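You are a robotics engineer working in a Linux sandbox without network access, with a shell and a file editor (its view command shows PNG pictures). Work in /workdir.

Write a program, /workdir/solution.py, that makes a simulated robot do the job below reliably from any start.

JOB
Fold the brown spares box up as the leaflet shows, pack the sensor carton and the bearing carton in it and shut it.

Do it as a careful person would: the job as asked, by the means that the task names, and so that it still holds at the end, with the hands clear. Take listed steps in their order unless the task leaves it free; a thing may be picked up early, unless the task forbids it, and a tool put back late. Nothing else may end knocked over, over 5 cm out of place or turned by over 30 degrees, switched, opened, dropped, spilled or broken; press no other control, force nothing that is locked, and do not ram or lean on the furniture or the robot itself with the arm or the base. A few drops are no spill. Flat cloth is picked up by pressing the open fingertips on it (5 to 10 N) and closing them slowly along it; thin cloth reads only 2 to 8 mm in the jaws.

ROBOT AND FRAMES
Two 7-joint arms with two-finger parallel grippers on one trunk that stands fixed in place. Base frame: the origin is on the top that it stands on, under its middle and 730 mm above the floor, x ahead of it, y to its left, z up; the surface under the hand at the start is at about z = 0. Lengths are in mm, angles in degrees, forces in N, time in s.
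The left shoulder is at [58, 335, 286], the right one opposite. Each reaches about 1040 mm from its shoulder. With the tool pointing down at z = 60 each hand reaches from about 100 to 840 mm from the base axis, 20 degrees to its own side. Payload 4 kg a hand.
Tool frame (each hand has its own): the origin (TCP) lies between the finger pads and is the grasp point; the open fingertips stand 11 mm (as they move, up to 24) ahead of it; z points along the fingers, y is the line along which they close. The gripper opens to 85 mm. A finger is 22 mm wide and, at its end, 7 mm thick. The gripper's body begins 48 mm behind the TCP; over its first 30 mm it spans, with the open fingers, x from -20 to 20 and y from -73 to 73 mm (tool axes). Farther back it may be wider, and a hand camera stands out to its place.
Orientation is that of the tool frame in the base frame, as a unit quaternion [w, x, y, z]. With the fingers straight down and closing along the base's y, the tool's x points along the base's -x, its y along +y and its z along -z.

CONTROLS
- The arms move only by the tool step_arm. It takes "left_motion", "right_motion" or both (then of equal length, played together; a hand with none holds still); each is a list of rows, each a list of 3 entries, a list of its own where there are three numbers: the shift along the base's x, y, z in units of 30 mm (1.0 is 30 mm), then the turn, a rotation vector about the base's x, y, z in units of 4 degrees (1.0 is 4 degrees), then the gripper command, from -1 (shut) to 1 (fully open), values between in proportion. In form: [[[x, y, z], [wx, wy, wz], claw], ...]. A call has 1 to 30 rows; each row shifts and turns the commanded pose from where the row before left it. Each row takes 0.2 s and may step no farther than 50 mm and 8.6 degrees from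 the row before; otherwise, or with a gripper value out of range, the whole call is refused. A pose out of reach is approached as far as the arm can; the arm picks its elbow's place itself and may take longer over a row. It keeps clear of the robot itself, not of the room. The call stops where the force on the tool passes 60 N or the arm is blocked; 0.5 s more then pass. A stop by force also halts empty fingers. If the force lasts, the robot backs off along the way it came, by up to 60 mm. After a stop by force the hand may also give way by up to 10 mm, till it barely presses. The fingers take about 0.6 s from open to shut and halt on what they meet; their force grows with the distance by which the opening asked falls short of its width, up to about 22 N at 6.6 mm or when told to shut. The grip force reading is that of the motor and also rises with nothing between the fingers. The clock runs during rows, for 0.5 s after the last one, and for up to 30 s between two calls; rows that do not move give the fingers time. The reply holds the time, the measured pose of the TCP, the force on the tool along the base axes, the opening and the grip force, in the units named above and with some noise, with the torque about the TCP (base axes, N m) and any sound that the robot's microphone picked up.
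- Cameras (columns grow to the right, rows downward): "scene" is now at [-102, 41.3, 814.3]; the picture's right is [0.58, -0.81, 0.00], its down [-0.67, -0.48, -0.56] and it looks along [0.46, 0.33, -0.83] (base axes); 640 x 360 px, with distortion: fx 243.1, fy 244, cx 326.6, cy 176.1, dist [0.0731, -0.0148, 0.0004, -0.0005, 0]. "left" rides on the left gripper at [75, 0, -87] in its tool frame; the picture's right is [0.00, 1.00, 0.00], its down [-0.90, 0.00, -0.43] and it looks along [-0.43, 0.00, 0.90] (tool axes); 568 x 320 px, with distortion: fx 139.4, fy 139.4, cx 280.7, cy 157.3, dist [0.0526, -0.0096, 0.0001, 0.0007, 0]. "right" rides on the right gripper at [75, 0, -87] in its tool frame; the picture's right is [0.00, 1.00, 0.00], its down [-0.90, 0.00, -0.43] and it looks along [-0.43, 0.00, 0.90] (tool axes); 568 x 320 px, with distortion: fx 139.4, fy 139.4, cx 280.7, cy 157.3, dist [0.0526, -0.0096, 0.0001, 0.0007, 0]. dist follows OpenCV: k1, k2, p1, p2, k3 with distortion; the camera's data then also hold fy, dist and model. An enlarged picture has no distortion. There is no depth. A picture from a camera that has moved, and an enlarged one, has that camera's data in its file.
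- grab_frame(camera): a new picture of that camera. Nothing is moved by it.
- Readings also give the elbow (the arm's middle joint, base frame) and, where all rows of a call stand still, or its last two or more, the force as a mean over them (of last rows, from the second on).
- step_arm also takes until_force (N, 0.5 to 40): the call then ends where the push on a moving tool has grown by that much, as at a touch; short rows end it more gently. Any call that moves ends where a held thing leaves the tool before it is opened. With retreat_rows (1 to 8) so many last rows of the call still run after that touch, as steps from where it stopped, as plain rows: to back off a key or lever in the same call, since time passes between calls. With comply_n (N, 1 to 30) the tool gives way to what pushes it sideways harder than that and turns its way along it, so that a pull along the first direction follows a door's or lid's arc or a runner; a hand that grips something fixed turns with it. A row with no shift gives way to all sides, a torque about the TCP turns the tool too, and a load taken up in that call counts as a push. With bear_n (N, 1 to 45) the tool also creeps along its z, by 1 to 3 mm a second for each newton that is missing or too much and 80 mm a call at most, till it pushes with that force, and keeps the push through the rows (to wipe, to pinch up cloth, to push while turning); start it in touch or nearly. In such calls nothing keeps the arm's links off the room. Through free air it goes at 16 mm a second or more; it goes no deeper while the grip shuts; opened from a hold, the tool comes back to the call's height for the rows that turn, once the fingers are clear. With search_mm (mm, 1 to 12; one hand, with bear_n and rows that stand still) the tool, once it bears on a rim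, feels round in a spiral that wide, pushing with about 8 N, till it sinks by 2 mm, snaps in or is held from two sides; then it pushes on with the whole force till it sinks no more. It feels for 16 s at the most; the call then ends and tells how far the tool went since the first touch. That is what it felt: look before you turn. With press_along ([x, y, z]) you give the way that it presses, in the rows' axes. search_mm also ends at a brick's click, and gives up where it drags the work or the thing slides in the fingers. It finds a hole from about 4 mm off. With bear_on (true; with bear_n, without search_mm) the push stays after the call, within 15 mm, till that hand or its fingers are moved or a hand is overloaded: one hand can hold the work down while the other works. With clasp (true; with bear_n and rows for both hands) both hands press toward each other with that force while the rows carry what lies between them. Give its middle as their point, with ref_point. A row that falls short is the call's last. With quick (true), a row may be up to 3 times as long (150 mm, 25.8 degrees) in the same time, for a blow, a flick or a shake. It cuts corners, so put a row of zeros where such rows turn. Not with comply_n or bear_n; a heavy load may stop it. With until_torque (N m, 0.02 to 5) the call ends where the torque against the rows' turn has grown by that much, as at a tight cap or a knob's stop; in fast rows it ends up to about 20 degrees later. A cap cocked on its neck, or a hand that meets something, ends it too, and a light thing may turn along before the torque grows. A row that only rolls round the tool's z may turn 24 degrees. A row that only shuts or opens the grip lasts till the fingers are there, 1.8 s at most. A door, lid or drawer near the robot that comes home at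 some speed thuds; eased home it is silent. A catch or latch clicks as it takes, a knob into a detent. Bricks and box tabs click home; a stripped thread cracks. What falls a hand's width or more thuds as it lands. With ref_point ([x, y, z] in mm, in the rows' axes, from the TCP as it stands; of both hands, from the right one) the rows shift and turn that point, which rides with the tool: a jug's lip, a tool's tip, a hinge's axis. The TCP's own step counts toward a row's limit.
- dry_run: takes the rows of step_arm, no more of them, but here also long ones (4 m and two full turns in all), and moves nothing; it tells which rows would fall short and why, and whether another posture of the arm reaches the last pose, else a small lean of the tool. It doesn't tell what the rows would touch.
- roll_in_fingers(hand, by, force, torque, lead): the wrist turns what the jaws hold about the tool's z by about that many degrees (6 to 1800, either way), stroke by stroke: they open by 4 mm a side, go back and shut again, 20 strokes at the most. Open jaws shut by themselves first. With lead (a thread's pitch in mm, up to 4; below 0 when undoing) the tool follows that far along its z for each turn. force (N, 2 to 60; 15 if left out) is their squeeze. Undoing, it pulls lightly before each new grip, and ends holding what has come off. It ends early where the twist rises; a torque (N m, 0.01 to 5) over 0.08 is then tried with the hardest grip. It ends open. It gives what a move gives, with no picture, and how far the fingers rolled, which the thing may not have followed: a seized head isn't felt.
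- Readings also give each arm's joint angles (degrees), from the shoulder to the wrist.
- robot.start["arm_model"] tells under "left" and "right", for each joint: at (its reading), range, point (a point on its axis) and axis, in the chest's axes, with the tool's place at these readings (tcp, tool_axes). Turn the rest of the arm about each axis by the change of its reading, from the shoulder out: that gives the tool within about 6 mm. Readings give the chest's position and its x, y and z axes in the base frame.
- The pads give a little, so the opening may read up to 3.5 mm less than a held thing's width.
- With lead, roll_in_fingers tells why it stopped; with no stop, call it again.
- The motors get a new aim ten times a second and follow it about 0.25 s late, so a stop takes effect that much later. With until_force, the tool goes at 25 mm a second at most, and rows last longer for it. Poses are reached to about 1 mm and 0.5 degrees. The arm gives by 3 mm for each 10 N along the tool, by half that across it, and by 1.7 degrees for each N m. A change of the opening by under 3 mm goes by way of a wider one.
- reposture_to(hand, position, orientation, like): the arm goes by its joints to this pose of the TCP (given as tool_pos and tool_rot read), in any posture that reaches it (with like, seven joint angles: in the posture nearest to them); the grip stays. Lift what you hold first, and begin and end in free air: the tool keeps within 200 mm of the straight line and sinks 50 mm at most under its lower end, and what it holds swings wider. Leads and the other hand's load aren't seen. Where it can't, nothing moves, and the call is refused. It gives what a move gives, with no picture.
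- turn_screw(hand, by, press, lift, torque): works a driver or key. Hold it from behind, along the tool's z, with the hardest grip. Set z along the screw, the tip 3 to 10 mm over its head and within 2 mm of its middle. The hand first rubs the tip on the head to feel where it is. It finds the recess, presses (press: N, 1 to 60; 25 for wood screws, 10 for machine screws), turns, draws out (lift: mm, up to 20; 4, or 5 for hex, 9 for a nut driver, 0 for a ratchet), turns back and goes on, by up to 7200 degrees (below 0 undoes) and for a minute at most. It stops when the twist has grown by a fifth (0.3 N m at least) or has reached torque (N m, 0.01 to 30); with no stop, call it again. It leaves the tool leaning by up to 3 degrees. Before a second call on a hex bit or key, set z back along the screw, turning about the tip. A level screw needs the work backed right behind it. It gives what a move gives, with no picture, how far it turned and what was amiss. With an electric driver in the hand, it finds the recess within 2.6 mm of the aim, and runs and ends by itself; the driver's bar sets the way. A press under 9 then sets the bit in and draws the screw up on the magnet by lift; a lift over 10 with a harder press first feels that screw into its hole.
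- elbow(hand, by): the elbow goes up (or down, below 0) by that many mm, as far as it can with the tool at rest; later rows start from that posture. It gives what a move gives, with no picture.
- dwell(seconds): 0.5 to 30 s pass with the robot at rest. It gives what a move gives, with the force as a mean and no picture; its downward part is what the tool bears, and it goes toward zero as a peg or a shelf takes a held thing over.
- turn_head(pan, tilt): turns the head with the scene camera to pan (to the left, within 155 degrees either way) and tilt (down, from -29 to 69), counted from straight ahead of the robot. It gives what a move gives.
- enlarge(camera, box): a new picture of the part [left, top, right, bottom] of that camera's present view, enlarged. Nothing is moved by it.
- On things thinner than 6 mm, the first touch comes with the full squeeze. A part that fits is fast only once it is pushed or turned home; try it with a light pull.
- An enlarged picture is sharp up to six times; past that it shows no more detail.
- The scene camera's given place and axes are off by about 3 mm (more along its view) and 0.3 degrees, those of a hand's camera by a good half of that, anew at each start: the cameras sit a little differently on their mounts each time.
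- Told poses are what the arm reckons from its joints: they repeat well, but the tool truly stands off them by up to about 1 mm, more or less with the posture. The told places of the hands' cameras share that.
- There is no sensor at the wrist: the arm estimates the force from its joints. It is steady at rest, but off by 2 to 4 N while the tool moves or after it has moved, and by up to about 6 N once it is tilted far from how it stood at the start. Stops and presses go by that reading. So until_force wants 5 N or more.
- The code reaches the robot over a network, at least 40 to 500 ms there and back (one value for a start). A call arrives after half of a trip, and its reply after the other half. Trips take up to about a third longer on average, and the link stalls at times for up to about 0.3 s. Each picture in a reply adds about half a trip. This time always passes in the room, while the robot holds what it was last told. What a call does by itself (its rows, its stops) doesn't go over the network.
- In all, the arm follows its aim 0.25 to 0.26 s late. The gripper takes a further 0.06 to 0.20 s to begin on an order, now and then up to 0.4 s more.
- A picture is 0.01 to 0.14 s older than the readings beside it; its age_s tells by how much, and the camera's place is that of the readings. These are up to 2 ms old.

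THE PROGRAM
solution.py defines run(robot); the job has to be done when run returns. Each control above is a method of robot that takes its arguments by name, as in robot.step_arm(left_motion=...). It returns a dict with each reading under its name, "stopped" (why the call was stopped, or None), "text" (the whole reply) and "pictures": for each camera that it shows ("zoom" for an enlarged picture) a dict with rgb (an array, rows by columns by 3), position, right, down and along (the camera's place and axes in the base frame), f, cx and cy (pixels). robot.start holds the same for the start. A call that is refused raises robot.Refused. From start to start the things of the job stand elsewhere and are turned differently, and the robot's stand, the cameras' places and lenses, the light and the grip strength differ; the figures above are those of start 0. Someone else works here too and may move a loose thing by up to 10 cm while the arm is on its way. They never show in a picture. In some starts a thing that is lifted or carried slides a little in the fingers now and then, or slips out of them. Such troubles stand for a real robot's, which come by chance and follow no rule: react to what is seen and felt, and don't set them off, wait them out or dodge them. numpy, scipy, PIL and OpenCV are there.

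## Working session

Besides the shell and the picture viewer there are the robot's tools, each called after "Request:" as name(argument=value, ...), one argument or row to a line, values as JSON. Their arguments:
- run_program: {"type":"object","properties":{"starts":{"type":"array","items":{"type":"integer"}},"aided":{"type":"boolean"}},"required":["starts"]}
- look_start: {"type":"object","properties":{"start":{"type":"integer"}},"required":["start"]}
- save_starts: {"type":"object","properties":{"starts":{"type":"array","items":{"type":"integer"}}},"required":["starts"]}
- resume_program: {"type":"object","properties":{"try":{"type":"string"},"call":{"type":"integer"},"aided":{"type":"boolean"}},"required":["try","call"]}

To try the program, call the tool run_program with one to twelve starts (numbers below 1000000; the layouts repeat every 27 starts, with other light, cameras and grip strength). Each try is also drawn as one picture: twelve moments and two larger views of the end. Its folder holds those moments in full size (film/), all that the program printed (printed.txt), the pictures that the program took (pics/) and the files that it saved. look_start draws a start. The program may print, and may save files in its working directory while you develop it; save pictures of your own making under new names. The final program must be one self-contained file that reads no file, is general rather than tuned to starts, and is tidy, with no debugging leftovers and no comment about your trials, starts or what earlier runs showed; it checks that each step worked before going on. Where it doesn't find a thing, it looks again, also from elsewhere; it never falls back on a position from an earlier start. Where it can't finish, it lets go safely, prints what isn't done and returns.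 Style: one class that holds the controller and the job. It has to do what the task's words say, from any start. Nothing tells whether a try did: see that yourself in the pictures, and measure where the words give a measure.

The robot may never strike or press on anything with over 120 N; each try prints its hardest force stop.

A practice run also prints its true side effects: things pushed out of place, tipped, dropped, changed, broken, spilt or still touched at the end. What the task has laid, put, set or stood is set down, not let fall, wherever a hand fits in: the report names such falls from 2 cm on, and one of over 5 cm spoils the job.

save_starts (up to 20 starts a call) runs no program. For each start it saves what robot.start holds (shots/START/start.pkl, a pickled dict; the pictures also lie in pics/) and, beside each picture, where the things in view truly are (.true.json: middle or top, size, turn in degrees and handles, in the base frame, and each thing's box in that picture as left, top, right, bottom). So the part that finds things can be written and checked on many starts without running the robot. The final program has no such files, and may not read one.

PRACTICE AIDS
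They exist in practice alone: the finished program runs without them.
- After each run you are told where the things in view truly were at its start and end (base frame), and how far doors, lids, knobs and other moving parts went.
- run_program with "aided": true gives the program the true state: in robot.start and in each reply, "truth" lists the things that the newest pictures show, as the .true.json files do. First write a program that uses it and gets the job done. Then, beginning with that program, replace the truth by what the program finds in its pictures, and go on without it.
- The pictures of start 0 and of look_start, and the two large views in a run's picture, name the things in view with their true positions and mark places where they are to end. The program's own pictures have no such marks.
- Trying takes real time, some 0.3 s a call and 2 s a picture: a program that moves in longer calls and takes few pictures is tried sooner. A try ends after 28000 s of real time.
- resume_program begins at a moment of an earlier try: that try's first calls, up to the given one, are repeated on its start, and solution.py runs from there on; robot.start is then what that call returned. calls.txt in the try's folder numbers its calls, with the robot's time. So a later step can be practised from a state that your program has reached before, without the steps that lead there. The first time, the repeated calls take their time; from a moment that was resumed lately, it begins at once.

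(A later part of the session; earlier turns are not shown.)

```bash
cd /workdir; sed -n 1,400p dev/parts/c_job.py
```

```text
class BoxPacker:
    """The controller of the two arms and the job. A goal is (TCP, tool axes, opening); None keeps a part."""

    def __init__(self, robot):
        self.robot = robot
        self.reading = robot.start
        self.aim = {hand: self.measured(hand) for hand in HANDS}
        self.opening = {hand: float(np.clip(self.reading[f'{hand}_gripper_width'], 0, OPEN)) for hand in HANDS}
        self.pressing = None            # the hand that bears on the box
        self.pin = None                 # where and how it does
        self.carrying = None            # the carton in the left hand
        self.heard = ''
        self.camera_offset = {hand: np.zeros(3) for hand in HANDS}
        self.balances = {hand: [] for hand in HANDS}
        self.box = None                 # x, y, yaw
        self.angles = {name: 0.0 for name in PANELS}
        self.table_edge = None
        self.cartons = {}               # name: x, y, yaw where it was last seen
        self.room = None

    def run(self):
        steps = [('lay the blank straight', self.lay_blank),
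                 ('fold the sides up', self.fold_sides),
                 ('fold the front ears in', self.fold_front_ears),
                 ('roll the front wall in', self.fold_front),
                 ('fold the back ears in', self.fold_back_ears),
                 ('crease the wings and the flap', self.crease_lid),
                 ('raise the back wall', self.raise_back_wall),
                 *((f'pack the {name}', lambda name=name: self.pack(name)) for name in CARTONS),
                 ('shut the lid', self.shut)]
        for index, (_, step) in enumerate(steps):
            try:
                step()
            except (RuntimeError, self.robot.Refused) as trouble:
                self.let_go()
                print(f'Stopped: {trouble}. Not done: {", ".join(name for name, _ in steps[index:])}.')
                return
        print('The box is folded, packed and shut.')

    # ------------------------------------------------------------ controller

    def call(self, control, **arguments):
        reply = getattr(self.robot, control)(**arguments)
        if 'left_tool_pos' in reply:
            self.reading = reply
        self.heard += ''.join(line for line in reply['text'].splitlines() if line.startswith('heard'))
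        return reply

    def measured(self, hand):
        w, x, y, z = self.reading[f'{hand}_tool_rot']
        return np.array(self.reading[f'{hand}_tool_pos']), Rotation.from_quat([x, y, z, w]).as_matrix()

    def width(self, hand):
        return self.reading[f'{hand}_gripper_width']

    def force(self, hand):
        """The force on the tool along the box's axes."""
        return np.array(self.reading[f'{hand}_force']) @ turn(UP, self.box[2])

    def tip(self, hand, contact):
        """Where a point of the tool is in the box frame."""
        position, axes = self.measured(hand)
        return unplace(self.box, position + axes @ contact)

    def at(self, point, axes, contact=None, opening=None):
        """As touching(), with the point and the axes in the box frame."""
        return touching(place(self.box, point), turn(UP, self.box[2]) @ axes, contact, opening)

    def waypoints(self, hand, path, step, twist):
        """The path in full goals that lie step mm and twist degrees apart at most."""
        way = [(*self.aim[hand], self.opening[hand])]
        for goal in path:
            start, start_axes, _ = way[-1]
            end, end_axes, opening = (old if new is None else new for old, new in zip(way[-1], goal))
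            spin = Rotation.from_matrix(end_axes @ start_axes.T).as_rotvec(degrees=True)
            count = int(np.ceil(max(1, np.linalg.norm(end - start) / step, np.linalg.norm(spin) / twist) - 1e-6))
            way += [(start + (end - start) * share, turn(spin, share) @ start_axes, opening)
                    for share in np.arange(1, count + 1) / count]
        return way[1:]

    def row_to(self, hand, position, axes, opening):
        shift = position - self.aim[hand][0]
        spin = Rotation.from_matrix(axes @ self.aim[hand][1].T).as_rotvec(degrees=True)
        self.aim[hand], self.opening[hand] = (position, axes), opening
        return [(shift / 30).tolist(), (spin / 4).tolist(), float(2 * opening / OPEN - 1)]

    def move(self, paths, step=45, twist=8.3, **options):
        """Plays the hands' paths together. False if a push or the arm's reach cut them short."""
        ways = {hand: self.waypoints(hand, path, step, twist) for hand, path in paths.items()}
        count = max(map(len, ways.values()))
        ways = {hand: way + way[-1:] * (count - len(way)) for hand, way in ways.items()}
        for first in range(0, count, 30):
            rows = {f'{hand}_motion': [self.row_to(hand, *goal) for goal in way[first:first + 30]]
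                    for hand, way in ways.items()}
            reply = self.call('step_arm', **rows, **options)
            if reply['stopped'] or 'is now the measured one' in reply['text'] or 'out of reach' in reply['text']:
                self.aim.update({hand: self.measured(hand) for hand in ways})
                slip = re.search(r'row (\d+).*left the tool', reply['text'])
                rest = {hand: way[first + int(slip[1]) - 1:] for hand, way in ways.items()} if slip else None
                return bool(slip) and not self.carrying and self.move(rest, step, twist, **options)
        return True

    def go(self, hand, *path, **options):
        return self.move({hand: path}, **options)

    def shift(self, hand, by, **options):
        """Moves the hand along the box's axes."""
        return self.go(hand, (self.aim[hand][0] + turn(UP, self.box[2]) @ by, None, None), **options)

    def grip(self, hand, opening):
        self.go(hand, *[(None, None, opening)] * 4)

    def wait(self, seconds):
        self.call('dwell', seconds=seconds)

    def jaws_stay_wider(self, hand, width):
        if self.width(hand) > width:
            self.wait(1)
        return self.width(hand) > width

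    def route(self, hand, goal, height):
        """Up to a height, across, and down to the goal, never turning the camera past the arm's own column."""
        (start, start_axes), (end, end_axes, opening) = self.aim[hand], goal
        ends = []
        for position, axes in ((start, start_axes), (end, end_axes)):
            outward = azimuth(position - SHOULDER[hand])
            camera, lean = camera_and_lean(axes)
            ends.append(np.array([*position[:2], max(position[2], height), outward + wrap(camera - outward), *lean]))
        change = ends[1] - ends[0]
        count = int(np.ceil(max(1, np.linalg.norm(change[:3]) / 44, np.linalg.norm(change[3:]) / 8)))
        across = [(way[:3], attitude(way[3], way[4:]), opening) for way in np.linspace(*ends, count + 1)[1:]]
        return [(ends[0][:3], None, None)] * int(start[2] < height) + across + [goal] * int(end[2] < height)

    def travel(self, goals, height=100):
        """Takes the hands through free air to their goals, stepping aside if the robot is in its own way."""
        if self.pressing in goals:
            self.release()
        for _ in range(3):
            if self.move({hand: self.route(hand, goal, height) for hand, goal in goals.items()}):
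                return
            if 'out of reach' not in self.reading['text'] or min(self.aim[hand][0][2] for hand in goals) < 70:
                break
            self.move({hand: [(self.aim[hand][0] + [30, 50 * SIGN[hand], 0], None, None)] for hand in goals})
        raise RuntimeError(f'the {" and the ".join(goals)} hand could not get to its place')

    def perch(self, goals, height):
        """Travels to places to look from. Up there the left shoulder may turn back to front, which is then undone."""
        self.travel(goals, height)
        twist = self.reading['left_joint angles'][0] + azimuth(self.aim['left'][0] - SHOULDER['left'])
        if 'left' in goals and abs(wrap(twist)) > 50:
            self.travel({'left': (FREE_SPOT, attitude(0), 0)}, FREE_SPOT[2])
            with suppress(self.robot.Refused):
                self.call('reposture_to', hand='left', position=FREE_SPOT.tolist(), orientation=[0, 1, 0, 0],
                          like=USUAL_POSTURE)
            self.aim['left'] = self.measured('left')
            self.travel({'left': goals['left']}, FREE_SPOT[2])

    def stroke(self, tracks):
        """Presses the fingertips on the first point of their tracks and draws them along the rest."""
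        paths = {hand: [pressing_on(hand, point) for point in track] for hand, track in tracks.items()}
        self.travel({hand: (path[0][0] + 15 * UP, *path[0][1:]) for hand, path in paths.items()})
        if self.move({hand: path[:1] for hand, path in paths.items()}, step=4):
            self.move({hand: path[1:] for hand, path in paths.items()})

    def bear(self, hand, force):
        """Presses down and keeps the push up while the other hand works."""
        self.call('step_arm', **{f'{hand}_motion': [self.row_to(hand, *self.aim[hand], self.opening[hand])] * 3},
                  bear_n=force, bear_on=True, press_along=[0, 0, -1])
        self.pressing = hand

    def bearing(self):
        """Whether that push still lasts. An overload of either hand ends it."""
        return self.force(self.pressing)[2] > 15

    def release(self, by=(0, 0, 44)):
        hand, self.pressing = self.pressing, None
        self.aim[hand] = self.measured(hand)
        self.shift(hand, by)
        self.aim[hand] = self.measured(hand)

    def let_go(self):
        """Sets down what is held and takes both hands up."""
        try:
            if self.carrying:
                self.shift('left', [0, 0, -self.aim['left'][0][2]], step=5, until_force=7)
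            for hand in HANDS:
                self.aim[hand] = self.measured(hand)
                if self.width(hand) > 1.5:
                    self.grip(hand, min(OPEN, self.width(hand) + 15))
                self.go(hand, (self.aim[hand][0] + 100 * UP, None, None), step=20)
        except self.robot.Refused:
            print('The hands could not be taken clear.')

    # --------------------------------------------------------------- looking

    def view(self, camera):
        picture = self.call('grab_frame', camera=camera)['pictures'][camera]
        return make_view(picture, self.camera_offset[camera], self.balances[camera])

    def close_view(self, camera, whole, point, radius):
        """An enlarged view of what lies within a radius of a point."""
        focal_length = np.linalg.norm(np.cross(whole.matrix[0], whole.axes[2]))
        half = radius * focal_length / np.linalg.norm(point - whole.position)
        frame = np.clip(project(whole, point) + [[-half], [half]], 0, whole.card.shape[::-1])
        picture = self.call('enlarge', camera=camera, box=frame.astype(int).ravel().tolist())['pictures']['zoom']
        return make_view(picture, self.camera_offset[camera], self.balances[camera])

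    def fit(self, views, guesses=({},)):
        """Measures the box and takes the guess at its hinges that best explains the views. None if it isn't there."""
        results = [fit_box(views, self.box, {**self.angles, **guess}) for guess in guesses]
        choice = np.argmax([sum(np.nansum(silhouette(view, result.pose, result.angles) * (view.card - 0.5))
                                for view in views) for result in results])
        if results[choice].share < 0.55:
            return None
        self.box, self.angles = results[choice].pose, {**self.angles, **guesses[choice]}
        return results[choice]

    def search(self, views, area, yaws, guesses=({},)):
        """Looks for the box all over an area."""
        last = self.box
        x, y, yaw = search_box(views, self.angles, area, yaws, 12)
        self.box = search_box(views, self.angles, (x - 12, x + 12, y - 12, y + 12), yaw + np.arange(-6, 7, 1.5), 3)
        result = self.fit(views, guesses)
        if not result:
            self.box = last
        return result

    def look(self, hand, guesses=({},), height=150):
        """Measures the box from that hand's side. The hand ends out of the other one's way."""
        for u, v, rise in ((0, 0, 0), (25, -50, 50), (10, 20, 100)):
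            spot = [SIGN[hand] * (155 + u) - 35, self.box[0] - 335 + v, height + rise]
            self.perch({hand: self.at(spot, attitude(0), [0, 0, 0], 0)}, height)
            views = [self.view(hand)]
            x, y, yaw = self.box
            result = self.fit(views, guesses) or self.search(
                views, (x - 132, x + 132, y - 132, y + 132), yaw + np.arange(-36, 37, 6), guesses)
            if result:
                return result
        raise RuntimeError('the box is not where it should be, or not in the shape it should have')

    def survey(self):
        """Finds the flat blank, the table's edge and the things to keep away from."""
        for x, y, height in ((320, 300, 340), (370, 240, 380), (280, 360, 300)):
            self.perch({hand: (np.array([x, y + 180. * SIGN[hand], height]), attitude(0), 0) for hand in HANDS}, 150)
            views = [self.view(hand) for hand in HANDS]
            self.table_edge = self.table_edge or find_table_edge(views)
            if self.table_edge and (self.box is not None and self.fit(views)
                                    or self.search(views, (120, 520, 20, 580), np.arange(0, 360, 6))):
                close = self.close_view('left', views[0], np.array([290, 520, 0]), 240)
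                cartons = {name: find_carton(close, name) for name in CARTONS}
                self.cartons.update({name: carton.pose for name, carton in cartons.items() if carton})
                self.room = map_room(views, self.table_edge, self.cartons)
                if len(self.cartons) == len(CARTONS):
                    return
        if self.room is None:
            raise RuntimeError('the flat blank or the edge of the table is not to be seen')

    def calibrate(self, hand):
        """Finds how the hand's camera sits on its mount, from views of the blank a quarter turn apart."""
        self.travel({OTHER[hand]: self.at([-260 * SIGN[hand], 0, 200], attitude(0), [0, 0, 0], 0)})
        views = []
        for camera in (-180, -90, 0) if hand == 'left' else (90, -90, 0):
            self.travel({hand: self.at([0, 10, 150], attitude(camera), [0, 0, 0], 0)})
            views.append(self.view(hand))
        result = fit_box(views, self.box, self.angles, play=2)
        if result.share > 0.55:
            self.camera_offset[hand] += result.offset
        self.look(hand)

    # -------------------------------------------------------- moving the box

    def crowding(self, poses, outline, margin):
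        """For each pose, how badly the outline runs into other things."""
        return (np.fmax(0, margin - sample(self.room, map_cells(place(poses, outline)))) ** 2).sum(1) / 100

    def best_place(self, usual, x_range, wrists, margin=42):
        """The pose nearest to the usual one with room all round and the wrists' extreme places within reach."""
        poses = np.stack(np.meshgrid(np.arange(x_range[0], x_range[1] + 1, 5), usual[1] + np.arange(-120, 121, 5),
                                     usual[2] + np.arange(-12, 16, 3)), -1).reshape(-1, 3)
        cost = (((poses - usual) / [30, 30, 6]) ** 2).sum(1) + self.crowding(poses, footprint(self.angles, 0), margin)
        for hand, point in wrists:
            wrist = place(poses, [[*point, 0]])[:, 0, :2]
            radius = {name: np.linalg.norm(wrist - SHOULDER[name][:2], axis=1) for name in HANDS}
            lacks = [WRIST_NEAREST - radius[hand], radius[hand] - WRIST_FARTHEST,
                     COLUMN_CLEARANCE - radius[OTHER[hand]], CLEAR_OF_MAST - wrist[:, 0]]
            cost += (np.maximum(0, lacks) ** 2).sum(0)
        return poses[cost.argmin()]

    def plan_drag(self, goal):
        """Poses along a curve to the goal that sweeps the blank past the other things."""
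        share = np.linspace(0, 1, 25)[:, None]
        straight = self.box + share * [*(goal - self.box)[:2], wrap(goal[2] - self.box[2])]
        outline = footprint(self.angles, 0)

        def cost(poses):
            overhang = np.maximum(0, poses[:, 0] + 65 - self.table_edge).sum()
            return self.crowding(poses, outline, 12).sum() + 10 * overhang + abs(poses - straight).max() / 10

        return min((straight + 4 * share * (1 - share) * bulge
                    for bulge in table_grid(-60, 60, -75, 75, 15).reshape(-1, 3)), key=cost)

    def drag(self, poses):
        """Slides the blank a part of the way under two fingertips. These go farther, since they slip on it."""
        self.box = poses[abs(poses[:, 2] - poses[0, 2]) <= 24][-1]
        change = (self.box - poses[0]) * DRAG_GAIN
        start = np.array([*poses[0, :2], -change[2] / 2])
        count = int(max(np.hypot(*change[:2]), 2 * abs(change[2])) // 6) + 2
        self.stroke({hand: [place(pose, [0, 105 * sign, CARD]) for pose in np.linspace(start, start + change, count)]
                     for hand, sign in SIGN.items()})

    def lay_blank(self):
        """Brings the blank between the arms, with its front panels jutting over the table's edge."""
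        for _ in range(18):
            self.survey()
            if self.crowding(self.box[None], footprint(self.angles, 0), -25)[0]:
                raise RuntimeError('something lies over the blank and would be dragged along')
            x = max(350, self.table_edge - 125)
            goal = self.best_place((x, 250, 90), (x, x), [('left', (10, -346))])
            if (abs(self.box - goal)[:2] < (6, 8)).all() and abs(wrap(self.box[2] - goal[2])) < 4:
                self.box[2] = wrap(self.box[2])
                self.calibrate('left')
                self.calibrate('right')
                return
            self.drag(self.plan_drag(goal))
        raise RuntimeError('the blank does not follow the fingers')

    def hold(self, hand, u, v, lean=None, camera=0):
        """Pins the box down with one fingertip. The other hand measures it before and after."""
        self.pin = u, v, lean, camera
        axes = attitude(camera, (20 * SIGN[hand], 0) if lean is None else lean)
        for _ in range(3):
            self.look(OTHER[hand])
            self.travel({hand: self.at([u, v, 12], axes, opening=0)})
            self.bear(hand, 28)
            self.look(OTHER[hand])
            if self.pinned():
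                return
            self.look(hand)
        raise RuntimeError('the box could not be pinned down')

    def pinned(self):
        return self.bearing() and np.linalg.norm(self.tip(self.pressing, SHUT_TIPS) - [*self.pin[:2], 5]) < 10

    def keep_hold(self):
        """Pins the box down anew if the push has ended or the box has slid under the fingertip."""
        hand = self.pressing
        if not self.pinned():
            self.look(hand)
            self.hold(hand, *self.pin)

    def pinch(self, u=20):
        """Takes the front wall between the left fingers. False unless it is as thick as a rolled wall."""
        self.travel({'left': self.at([u, -63, 28], attitude(0, (10, 0)), opening=30)}, 90)
        self.grip('left', 0)
        self.box[:2] += (turn(UP, self.box[2]) @ V)[:2] * (self.tip('left', [0, 0, 0])[1] + 63)
        return 7 < self.width('left') < 12.5

    def unpinch(self):
        self.grip('left', 30)
        self.shift('left', [0, 0, 44])

    def slide_to(self, goal):
        """Slides the box by its front wall, which the left hand keeps hold of."""
        self.look('right')
        for _ in range(3):
            self.look('left')
            if self.pinch():
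                position, axes = self.aim['left']
                end = place(goal, unplace(self.box, position)), turn(UP, goal[2] - self.box[2]) @ axes, None
                if self.go('left', end, step=10, twist=3):
                    self.box = np.array(goal, float)
                    self.look('right')
                    if np.linalg.norm(self.box - goal) < 6:
                        return
            self.unpinch()
        raise RuntimeError('the box could not be moved by its front wall')

    # --------------------------------------------------------------- folding

    def bite(self, hand, hinge, outward, length, axes):
        """Lifts a flat panel by the friction of a finger on its edge. Gives how far out the edge was felt."""
        contact = toe(axes, outward)

        def on_table(distance, height=-1.2):
            return self.at(hinge + outward * distance + UP * height, axes, contact, 0)

        self.travel({hand: on_table(length + 9, 8)})
        for deeper in range(3):
            self.go(hand, on_table(length + 8), on_table(length + 2), on_table(length - 7 - deeper), step=4)
            felt = (self.tip(hand, contact) - hinge) @ outward + CARD / 2 - length
            self.go(hand, *[on_table(felt + length * cos(angle) - 8.5 - deeper + angle / 12, length * sin(angle) - 1.2)
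                            for angle in (*np.arange(0, 20, 1.5), *np.arange(20, 36, 3))], step=5)
            lifted = self.force(hand) @ outward > 3.5
            if lifted:
                self.wait(1)
            self.shift(hand, outward * (length * (1 - cos(35)) + 10), step=15)
            if lifted:
                return felt
            self.go(hand, on_table(length + 9, 8))
        return None
```

```bash
cd /workdir; sed -n 400,775p dev/parts/c_job.py
```

```text
        return None

    def sweep(self, hand, hinge, outward, length, axes, end):
        """Pushes a lifted panel over to an angle and holds it there till the crease has set."""
        contact = toe(axes, outward)

        def ray(angle):
            return outward * cos(angle) + UP * sin(angle)

        def behind(angle):
            lean = np.interp(angle, [25, 80], [0, 20])
            overlap = np.interp(angle, [45, 90, 110, 140], [length * sin(12), length / 3, length / 3, 9])
            point = (hinge + UP * CARD / 2 + length * ray(angle) + CARD / 2 * ray(angle - 90)
                     - overlap * ray(max(angle, 90 - lean)) - outward * np.interp(angle, [12, 60], [3.5, 0]))
            return self.at(point, turn(np.cross(UP, outward), lean) @ axes, contact)

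        self.travel({hand: self.at(hinge + outward * (length + 9) + UP * 8, axes, contact, 0)},
                    0 if self.aim[hand][0][2] < 80 else 100)
        self.go(hand, self.at(hinge + outward * (length + 8) - UP * 1.2, axes, contact), step=3)
        if self.bearing():
            self.go(hand, *map(behind, (*range(12, 40, 4), *np.linspace(40, min(end, 135), 14))), step=8)
        if self.bearing():
            self.go(hand, *map(behind, reversed(range(end, 135, -7))), step=3)
            self.wait(5)
            self.go(hand, *map(behind, np.linspace(end, min(105, end - 45), 5)), step=15)
        self.shift(hand, outward * 35 + UP * 10, step=15)

    def fold(self, hand, name, middle, length, axes, end, folded):
        """Folds a panel that lies on the table. Folded tells where the hinges then come to rest."""
        hinge, outward = np.array([*middle, 0.]), PANELS[name][2]
        for attempt in range(5):
            self.keep_hold()
            felt = self.bite(hand, hinge, outward, length, axes) if self.angles[name] < 25 else 0
            if felt is not None or attempt:
                self.sweep(hand, hinge + outward * (felt or 0), outward, length, axes, end)
            self.look(hand, [{name: 0}, {name: 30}, folded])
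            if self.angles[name] == folded[name]:
                return
        raise RuntimeError(f'the {name} does not stay up')

    def fold_sides(self):
        """Each side is bent right over, so that it springs back to upright. That splays its ears."""
        for hand, sign in SIGN.items():
            self.hold(OTHER[hand], -32 * sign, 0)
            self.fold(hand, f'{hand} side', (86.3 * sign, 0), 48, attitude(0), 170,
                      {f'{hand} side': 94, f'{hand} front ear': -43, f'{hand} back ear': -43})

    def fold_ear(self, hand, end, height, lean):
        """Sweeps an ear round the corner of its side and well past square."""
        name = f'{hand} {end} ear'
        out, ahead = U * SIGN[hand], PANELS[name][2]

        def behind(angle):
            along, normal = ahead * cos(angle) - out * sin(angle), out * cos(angle) + ahead * sin(angle)
            gap = CARD / 2 + 8 * abs(sin(angle)) + 10 * abs(cos(angle))
            point = out * 86.3 + ahead * 63 + UP * height + along * 30 + normal * gap
            return self.at(point, attitude(0, lean), opening=0)

        for _ in range(3):
            self.keep_hold()
            self.travel({hand: behind(-65)}, 85)
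            self.go(hand, *map(behind, range(-50, 141, 10)), step=10)
            self.wait(4)
            self.go(hand, *map(behind, range(140, 59, -20)), (behind(60)[0] + 55 * UP, None, None), step=15)
            self.look(hand, [{name: angle} for angle in (-43, 84)])
            if self.angles[name] == 84:
                self.angles[f'{hand} side'] = 90
                return
        raise RuntimeError(f'the {name} does not stay in')

    def square_side(self, hand):
        """Pushes a side in till its front ear lies on the floor of the box."""
        sign = SIGN[hand]

        def outside(angle):
            return self.at([sign * (87.8 + 34 * cos(angle)), -20, 35], attitude(0, (5 * sign, 0)),
                           [-FINGER_HALF_WIDTH * sign, 0, finger_length(0)], 0)

        self.travel({hand: outside(62)}, 85)
        self.go(hand, outside(93), outside(93), outside(62), step=4)

    def fold_front_ears(self):
        for hand in reversed(HANDS):
            if self.pressing != OTHER[hand]:
                self.hold(OTHER[hand], -32 * SIGN[hand], 0)
            self.fold_ear(hand, 'front', 8, (7 * SIGN[hand], -7))
            self.square_side(hand)

    def roll_front(self):
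        """One fingertip rolls the three front panels up and over while the other keeps the wall upright.

        It clings to the card, so it goes round the last hinge at one distance. False if the card got past it.
        """
        def jaws(v, z, lean, opening):
            axes = attitude(0, (0, -lean))
            return self.at([10, v, z], axes, [0, np.sign(axes[1, 1]) * opening / 2, finger_length(opening)], opening)

        self.travel({'left': jaws(-181, 25, 27, 50)})
        self.go('left', jaws(-181, -22, 27, 50), jaws(-158, -22, 31, 50), step=15)
        for way in FRONT_ROLL:
            self.go('left', jaws(*way), step=8, twist=3)
            if self.jaws_stay_wider('left', max(way[-1] + 8, 32)):
                self.grip('left', 60)
                self.shift('left', [0, -10, 70], step=10)
                return False
        return True

    def lock_front(self):
        """Squeezes the wall while lifting it, so that its tabs clear the floor, then presses them home."""
        self.grip('left', 0)
        for _ in range(8):
            self.shift('left', [0, -0.9, 2])
            if self.width('left') < 11:
                break
        squeezed = self.width('left') < 12.5
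        self.go('left', self.at([10, -63, 8], attitude(0)), step=2.5)
        self.grip('left', 25)
        self.shift('left', [0, 0, 60])
        if squeezed:
            self.travel({'left': self.at([10, -59, 58], attitude(0), opening=0)}, 0)
            self.go('left', *[self.at([10, -59, 40], attitude(0))] * 3, step=3)
            self.shift('left', [0, 0, 44])

    def fold_front(self):
        """Only its tabs keep the front wall rolled: without them it springs open."""
        self.hold('right', -10, 30, (-10, 20), 90)
        rolled = False
        for _ in range(5):
            self.keep_hold()
            self.heard = ''
            if rolled:
                self.travel({'left': self.at([10, -56, 11], attitude(0), opening=45)})
            if rolled or self.roll_front():
                self.lock_front()
            self.look('left', [dict.fromkeys(FRONT_ROLLED, 0), FRONT_SPRUNG, FRONT_ROLLED])
            stayed, rolled = rolled, FRONT_ROLLED.items() <= self.angles.items()
            if rolled and (stayed or 'click' in self.heard):
                return
        raise RuntimeError('the tabs of the front wall do not hold')

    def fold_back_ears(self):
        wrists = [('left', (115, 69)), ('left', (110, 50)), ('right', (-60, 345))]
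        self.slide_to(self.best_place((400, 245, 92), (self.table_edge - 125, self.table_edge - 55), wrists))
        self.unpinch()
        for hand in reversed(HANDS):
            self.hold(OTHER[hand], -32 * SIGN[hand], -15)
            self.fold_ear(hand, 'back', 14, (10, -8) if hand == 'left' else (-7, 7))

    def crease_lid(self):
        """The flap is left short of square: its spring against the front wall keeps the lid shut."""
        self.hold('right', -35, 150)
        self.fold('left', 'left wing', (82, 172), 40, attitude(0, (0, -18)), 167, {'left wing': 96})
        self.hold('left', 25, 135, (15, -15))
        self.fold('right', 'right wing', (-82, 185), 40, attitude(0), 177, {'right wing': 101})
        self.hold('left', -25, 140, (20, -20))
        self.fold('right', 'flap', (-30, 238), 39, attitude(90, (-8, 0)), 115, {'flap': 61})

    def lift_lid(self):
        """Breaks the back wall's crease by lifting lid and wall as one, held by a wing."""
        axes = turn(V, 7) @ attitude(90, (0, 35))
        hinge, wing = np.array([-82, 66.5, CARD / 2]), turn(V, 7) @ [0, 108, 31]

        def on_wing(angle, back=0, opening=None):
            swing = turn(U, angle)
            return self.at(hinge + swing @ (wing - axes[:, 2] * back), swing @ axes, [0, 0, 0], opening)

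        self.travel({'right': on_wing(0, 45, 36)}, 110)
        self.go('right', on_wing(0), step=15)
        self.grip('right', 0)
        lifted = self.width('right') > 1.5 and self.go('right', *map(on_wing, range(3, 60, 3)))
        if lifted:
            self.wait(3)
        self.grip('right', 30)
        position, tool = self.aim['right']
        self.go('right', (position - 45 * tool[:, 2], None, None))

    def behind_lid(self, wall):
        """The right finger under the lid's far edge, with the lid in line with the back wall."""
        axes = attitude(90, (-10, np.interp(wall, [10, 45], [19, 25])))
        point = on_lid(-30, wall, 0, 124.5) - 25 * np.array([0, sin(25), cos(25)])
        if wall == 0:
            point = [-30, 251, 8]
        return self.at(point, axes, toe(axes, V), 0)

    def against_lid(self, wall, lid, along, lean=25, share=0, opening=0):
        """The right finger on the lid's outside. With share the hand turns from side-on to closing along V."""
        axes = attitude(90 - 90 * share, (12 * share - 12, lean))
        normal = np.array([0, sin(wall + lid), -cos(wall + lid)])
        facing = np.clip(20 * normal @ axes, -1, 1)
        contact = [-FINGER_HALF_WIDTH * facing[0], -(6 + opening / 2) * facing[1], finger_length(opening)]
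        return self.at(on_lid(20 * share - 30, wall, lid, along), axes, contact, opening)

    def raise_back_wall(self):
        wrists = [('right', (-86, 358)), ('right', (20, 294))]
        self.slide_to(self.best_place((385, 255, 105), (self.table_edge - 135, self.table_edge - 70), wrists, 15))
        for _ in range(4):
            if not self.angles['back wall']:
                self.lift_lid()
            else:
                self.travel({'right': self.behind_lid(0)}, 170)
                self.go('right', *map(self.behind_lid, range(10, 66, 5)), step=10)
                self.go('right', *[self.against_lid(*way) for way in ((75, 5, 90), (85, 8, 75), (93, 12, 60))], step=8)
                self.wait(5)
                self.go('right', self.against_lid(75, 0, 85), *map(self.behind_lid, range(60, 19, -10)), step=15)
            self.look('right', [{'back wall': angle} for angle in (0, 15, 25, 37, 45, 53)], 220)
            if self.angles['back wall'] > 30:
                self.unpinch()
                return
        raise RuntimeError('the back wall does not stay up')

    # --------------------------------------------------------------- packing

    def in_box(self, pose, margin):
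        u, v, _ = unplace(self.box, np.array([pose[0], pose[1], 0]))
        return abs(u) < 85 + margin and abs(v) < 62 + margin

    def locate(self, name):
        """Measures a carton from straight above, after finding it from farther up if need be."""
        overviews = [(320, 480, 340), (330, 330, 280), (220, 600, 260), (400, 200, 280)]
        for _ in range(10):
            near = self.cartons.pop(name, None)
            if near is not None:
                outward = near[:2] - SHOULDER['left'][:2]
                spot = SHOULDER['left'][:2] + outward * max(1, 240 / np.linalg.norm(outward))
                axes = attitude(azimuth(outward), reachable_lean('left', spot - 20 * outward / np.linalg.norm(outward)))
                self.travel({'left': touching([*spot, 245], axes, CAMERA, OPEN)}, 130)
                view = self.close_view('left', self.view('left'), np.array([*near[:2], 20]), 110)
            elif overviews:
                spot = np.array(overviews.pop(0), float)
                self.travel({'left': (spot, attitude(0), 0)}, 200)
                view = self.close_view('left', self.view('left'), spot * [1, 1, 0], 0.7 * spot[2])
            else:
                break
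            carton = find_carton(view, name, CARD if near is not None and self.in_box(near, 0) else 0)
            if carton:
                self.cartons[name] = carton.pose
                if near is not None and carton.misfit < 9 and np.linalg.norm(carton.pose[:2] - near[:2]) < 15:
                    return carton.pose
        raise RuntimeError(f'the {name} is not to be seen')

    def draw_out(self, name, pose):
        """Slides a carton that is too near the arm's column to be gripped forward, alongside the box."""
        aside = max(pose[1] - SHOULDER['left'][1], 120)
        end = SHOULDER['left'][:2] + [np.sqrt((WRIST_NEAREST + 35) ** 2 - aside ** 2), aside]
        count = int(np.linalg.norm(end - pose[:2]) // 6) + 2
        self.stroke({'left': [np.array([*point, CARTONS[name][2]]) for point in np.linspace(pose[:2], end, count)]})
        self.cartons[name] = np.array([*end, pose[2]])

    def pick(self, name, pose):
        """Grips a carton across its length. False if it has been moved or the grip missed."""
        length = CARTONS[name][0]
        outward = azimuth(pose[:2] - SHOULDER['left'][:2])
        axes, opening = attitude(outward + (pose[2] - outward) % 180 - 90), min(OPEN, length + 20)
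        height = 5 + CARD * self.in_box(pose, 0)

        def over(rise):
            return touching([*pose[:2], height + rise], axes, [0, 0, finger_length(length - 6)], opening)

        self.travel({'left': over(55)}, 110)
        again = find_carton(self.close_view('left', self.view('left'), np.array([*pose[:2], 20]), 120), name)
        if again and np.linalg.norm((again.pose - pose)[:2]) > 12:
            self.cartons[name] = again.pose
            return False
        self.go('left', over(25), step=15)
        if self.go('left', over(0), step=5, until_force=10):
            self.grip('left', 0)
            if abs(self.width('left') - length + 1.5) < 5:
                self.carrying = name
                return True
            self.grip('left', opening)
        self.shift('left', [0, 0, 60])
        return False

    def put(self, name):
        """Carries the carton low to the box, lifts it over the side and sets it down on the floor."""
        length, _, _, _, v = CARTONS[name]
        axes, level = attitude(-90), self.aim['left'][0][2]
        start = unplace(self.box, self.aim['left'][0])
        legs = [(self.at([0, v, level + 66], axes, [0, 0, 0]), level + 66)]
        if start[0] > 200:
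            legs.insert(0, (self.at([195, np.clip(start[1], -40, 60), level + 36], axes, [0, 0, 0]), level + 36))
        for goal, height in legs:
            if not self.go('left', *self.route('left', goal, height), step=25) or self.width('left') < length - 10:
                break
        else:
            self.shift('left', [0, 0, -40], step=10)
            self.shift('left', [0, 0, -30], step=3, until_force=7)
        if self.width('left') > length - 10 and self.aim['left'][0][2] > level + 30:
            raise RuntimeError(f'the way of the {name} is blocked')
        self.grip('left', min(OPEN, length + 12))
        self.carrying = None
        self.shift('left', [0, 0, 70], step=20)

    def pack(self, name):
        for _ in range(9):
            self.look('left', height=190)
            pose = self.locate(name)
            u, v, _ = unplace(self.box, carton_corners(name, pose)).T
            if abs(u).max() < 76 and -52 < v.min() and v.max() < 57:
                return
            if np.linalg.norm(pose[:2] - SHOULDER['left'][:2]) < WRIST_NEAREST:
                self.draw_out(name, pose)
            elif self.pick(name, pose):
                self.put(name)
                self.cartons[name] = self.measured('left')[0]
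        raise RuntimeError(f'the {name} could not be set into the box')

    # -------------------------------------------------------------- shutting

    def astride(self, lid, back=0):
        """One right finger behind the back wall and the other on the lid."""
        slope = 90 - lid
        axes = attitude(0, (0, slope + np.degrees(np.arcsin((12 * cos(slope) - 1.5 * sin(slope)) / OPEN))))
        return self.at([-10, 68 + back, 38], axes, [0, OPEN / 2 * np.sign(axes[1, 1]), finger_length(OPEN)], OPEN)

    def on_flap(self, lid, flap, along=25, off=CARD / 2):
        """Both left fingertips on the outside of the flap."""
        slope = 90 + lid + flap
        point = on_lid(0, 90, lid, 124.5, 0) + turn(U, slope) @ [0, along, -off]
        return self.at(point, attitude(-90, (0, -20)), OPEN_TIPS, OPEN)

    def lower_lid(self):
        """The left hand steadies the box while the right one stands the back wall up and tips the lid forward."""
        self.travel({'left': self.at([0, -61, 62], attitude(-90, (0, -35)), OPEN_TIPS, OPEN)})
        self.bear('left', 12)
        self.look('right', height=220)
        self.travel({'right': self.behind_lid(20)}, 220)
        self.go('right', *map(self.behind_lid, range(25, 66, 5)), step=12)
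        self.go('right', *[self.against_lid(*way)
                           for way in ((80, 8, 85), (92, 15, 70), (92, 35, 65, 22), (92, 48, 65, 22))], step=7)
        self.go('right', *[self.against_lid(91, 48, 65, 22 + 8 * share, share) for share in np.linspace(0, 1, 13)])
        self.go('right', *[self.against_lid(91, 48, 65 + 20 * share, 30, 1, OPEN * share)
                           for share in np.linspace(0, 1, 9)])
        self.go('right', self.astride(52, 6), self.astride(54), step=6, twist=3)
        self.go('right', self.astride(62), twist=2)
        self.release([0, -35, 25])

    def tuck_flap(self):
        """The left hand bends the flap in behind the front wall, and the right one presses the lid home."""
        self.go('left', self.on_flap(62, 55, off=25), self.on_flap(62, 55), step=12)
        self.go('left', *[self.on_flap(62, flap) for flap in range(60, 126, 5)], step=4)
        lids = np.linspace(63, 75, 7)
        self.move({'left': [self.on_flap(lid, 124, 22) for lid in lids], 'right': [self.astride(lid) for lid in lids]})
        self.shift('left', [0, -30, 15], step=6)
        self.shift('left', [40, -20, 60])
        for lid in (80, 85, 90):
            self.go('right', self.astride(lid), self.astride(lid), twist=2)
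            if self.force('right')[2] > 15:
                break
        self.wait(5)
        self.go('right', self.astride(74), self.astride(74, 12), step=3, twist=2)
        self.shift('right', [0, 60, 130], step=15)

    def is_shut(self):
        """Looks at the lid from the side, where its slope shows against the table."""
        states = [{'back wall': 88, 'lid': 92, 'flap': 90, 'left wing': 90, 'right wing': 90}]
        states += [{'back wall': wall, 'lid': lid, 'flap': 60, 'left wing': 95, 'right wing': 95}
                   for wall, lid in ((87, 80), (84, 70), (75, 62), (62, 55), (52, 45), (50, 25), (45, 0))]
        self.look('right', states, 250)
        self.travel({'left': self.at([170, 30, 160], attitude(-90), [0, 0, 0], 0)}, 160)
        result = self.fit([self.view('left')], states)
        return result and result.angles['back wall'] + result.angles['lid'] > 172

    def shut(self):
        for _ in range(3):
            self.look('left', height=220)
            self.lower_lid()
            self.tuck_flap()
            self.wait(3)
            if self.is_shut():
                return
        raise RuntimeError('the lid does not stay shut')


def run(robot):
    BoxPacker(robot).run()
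```

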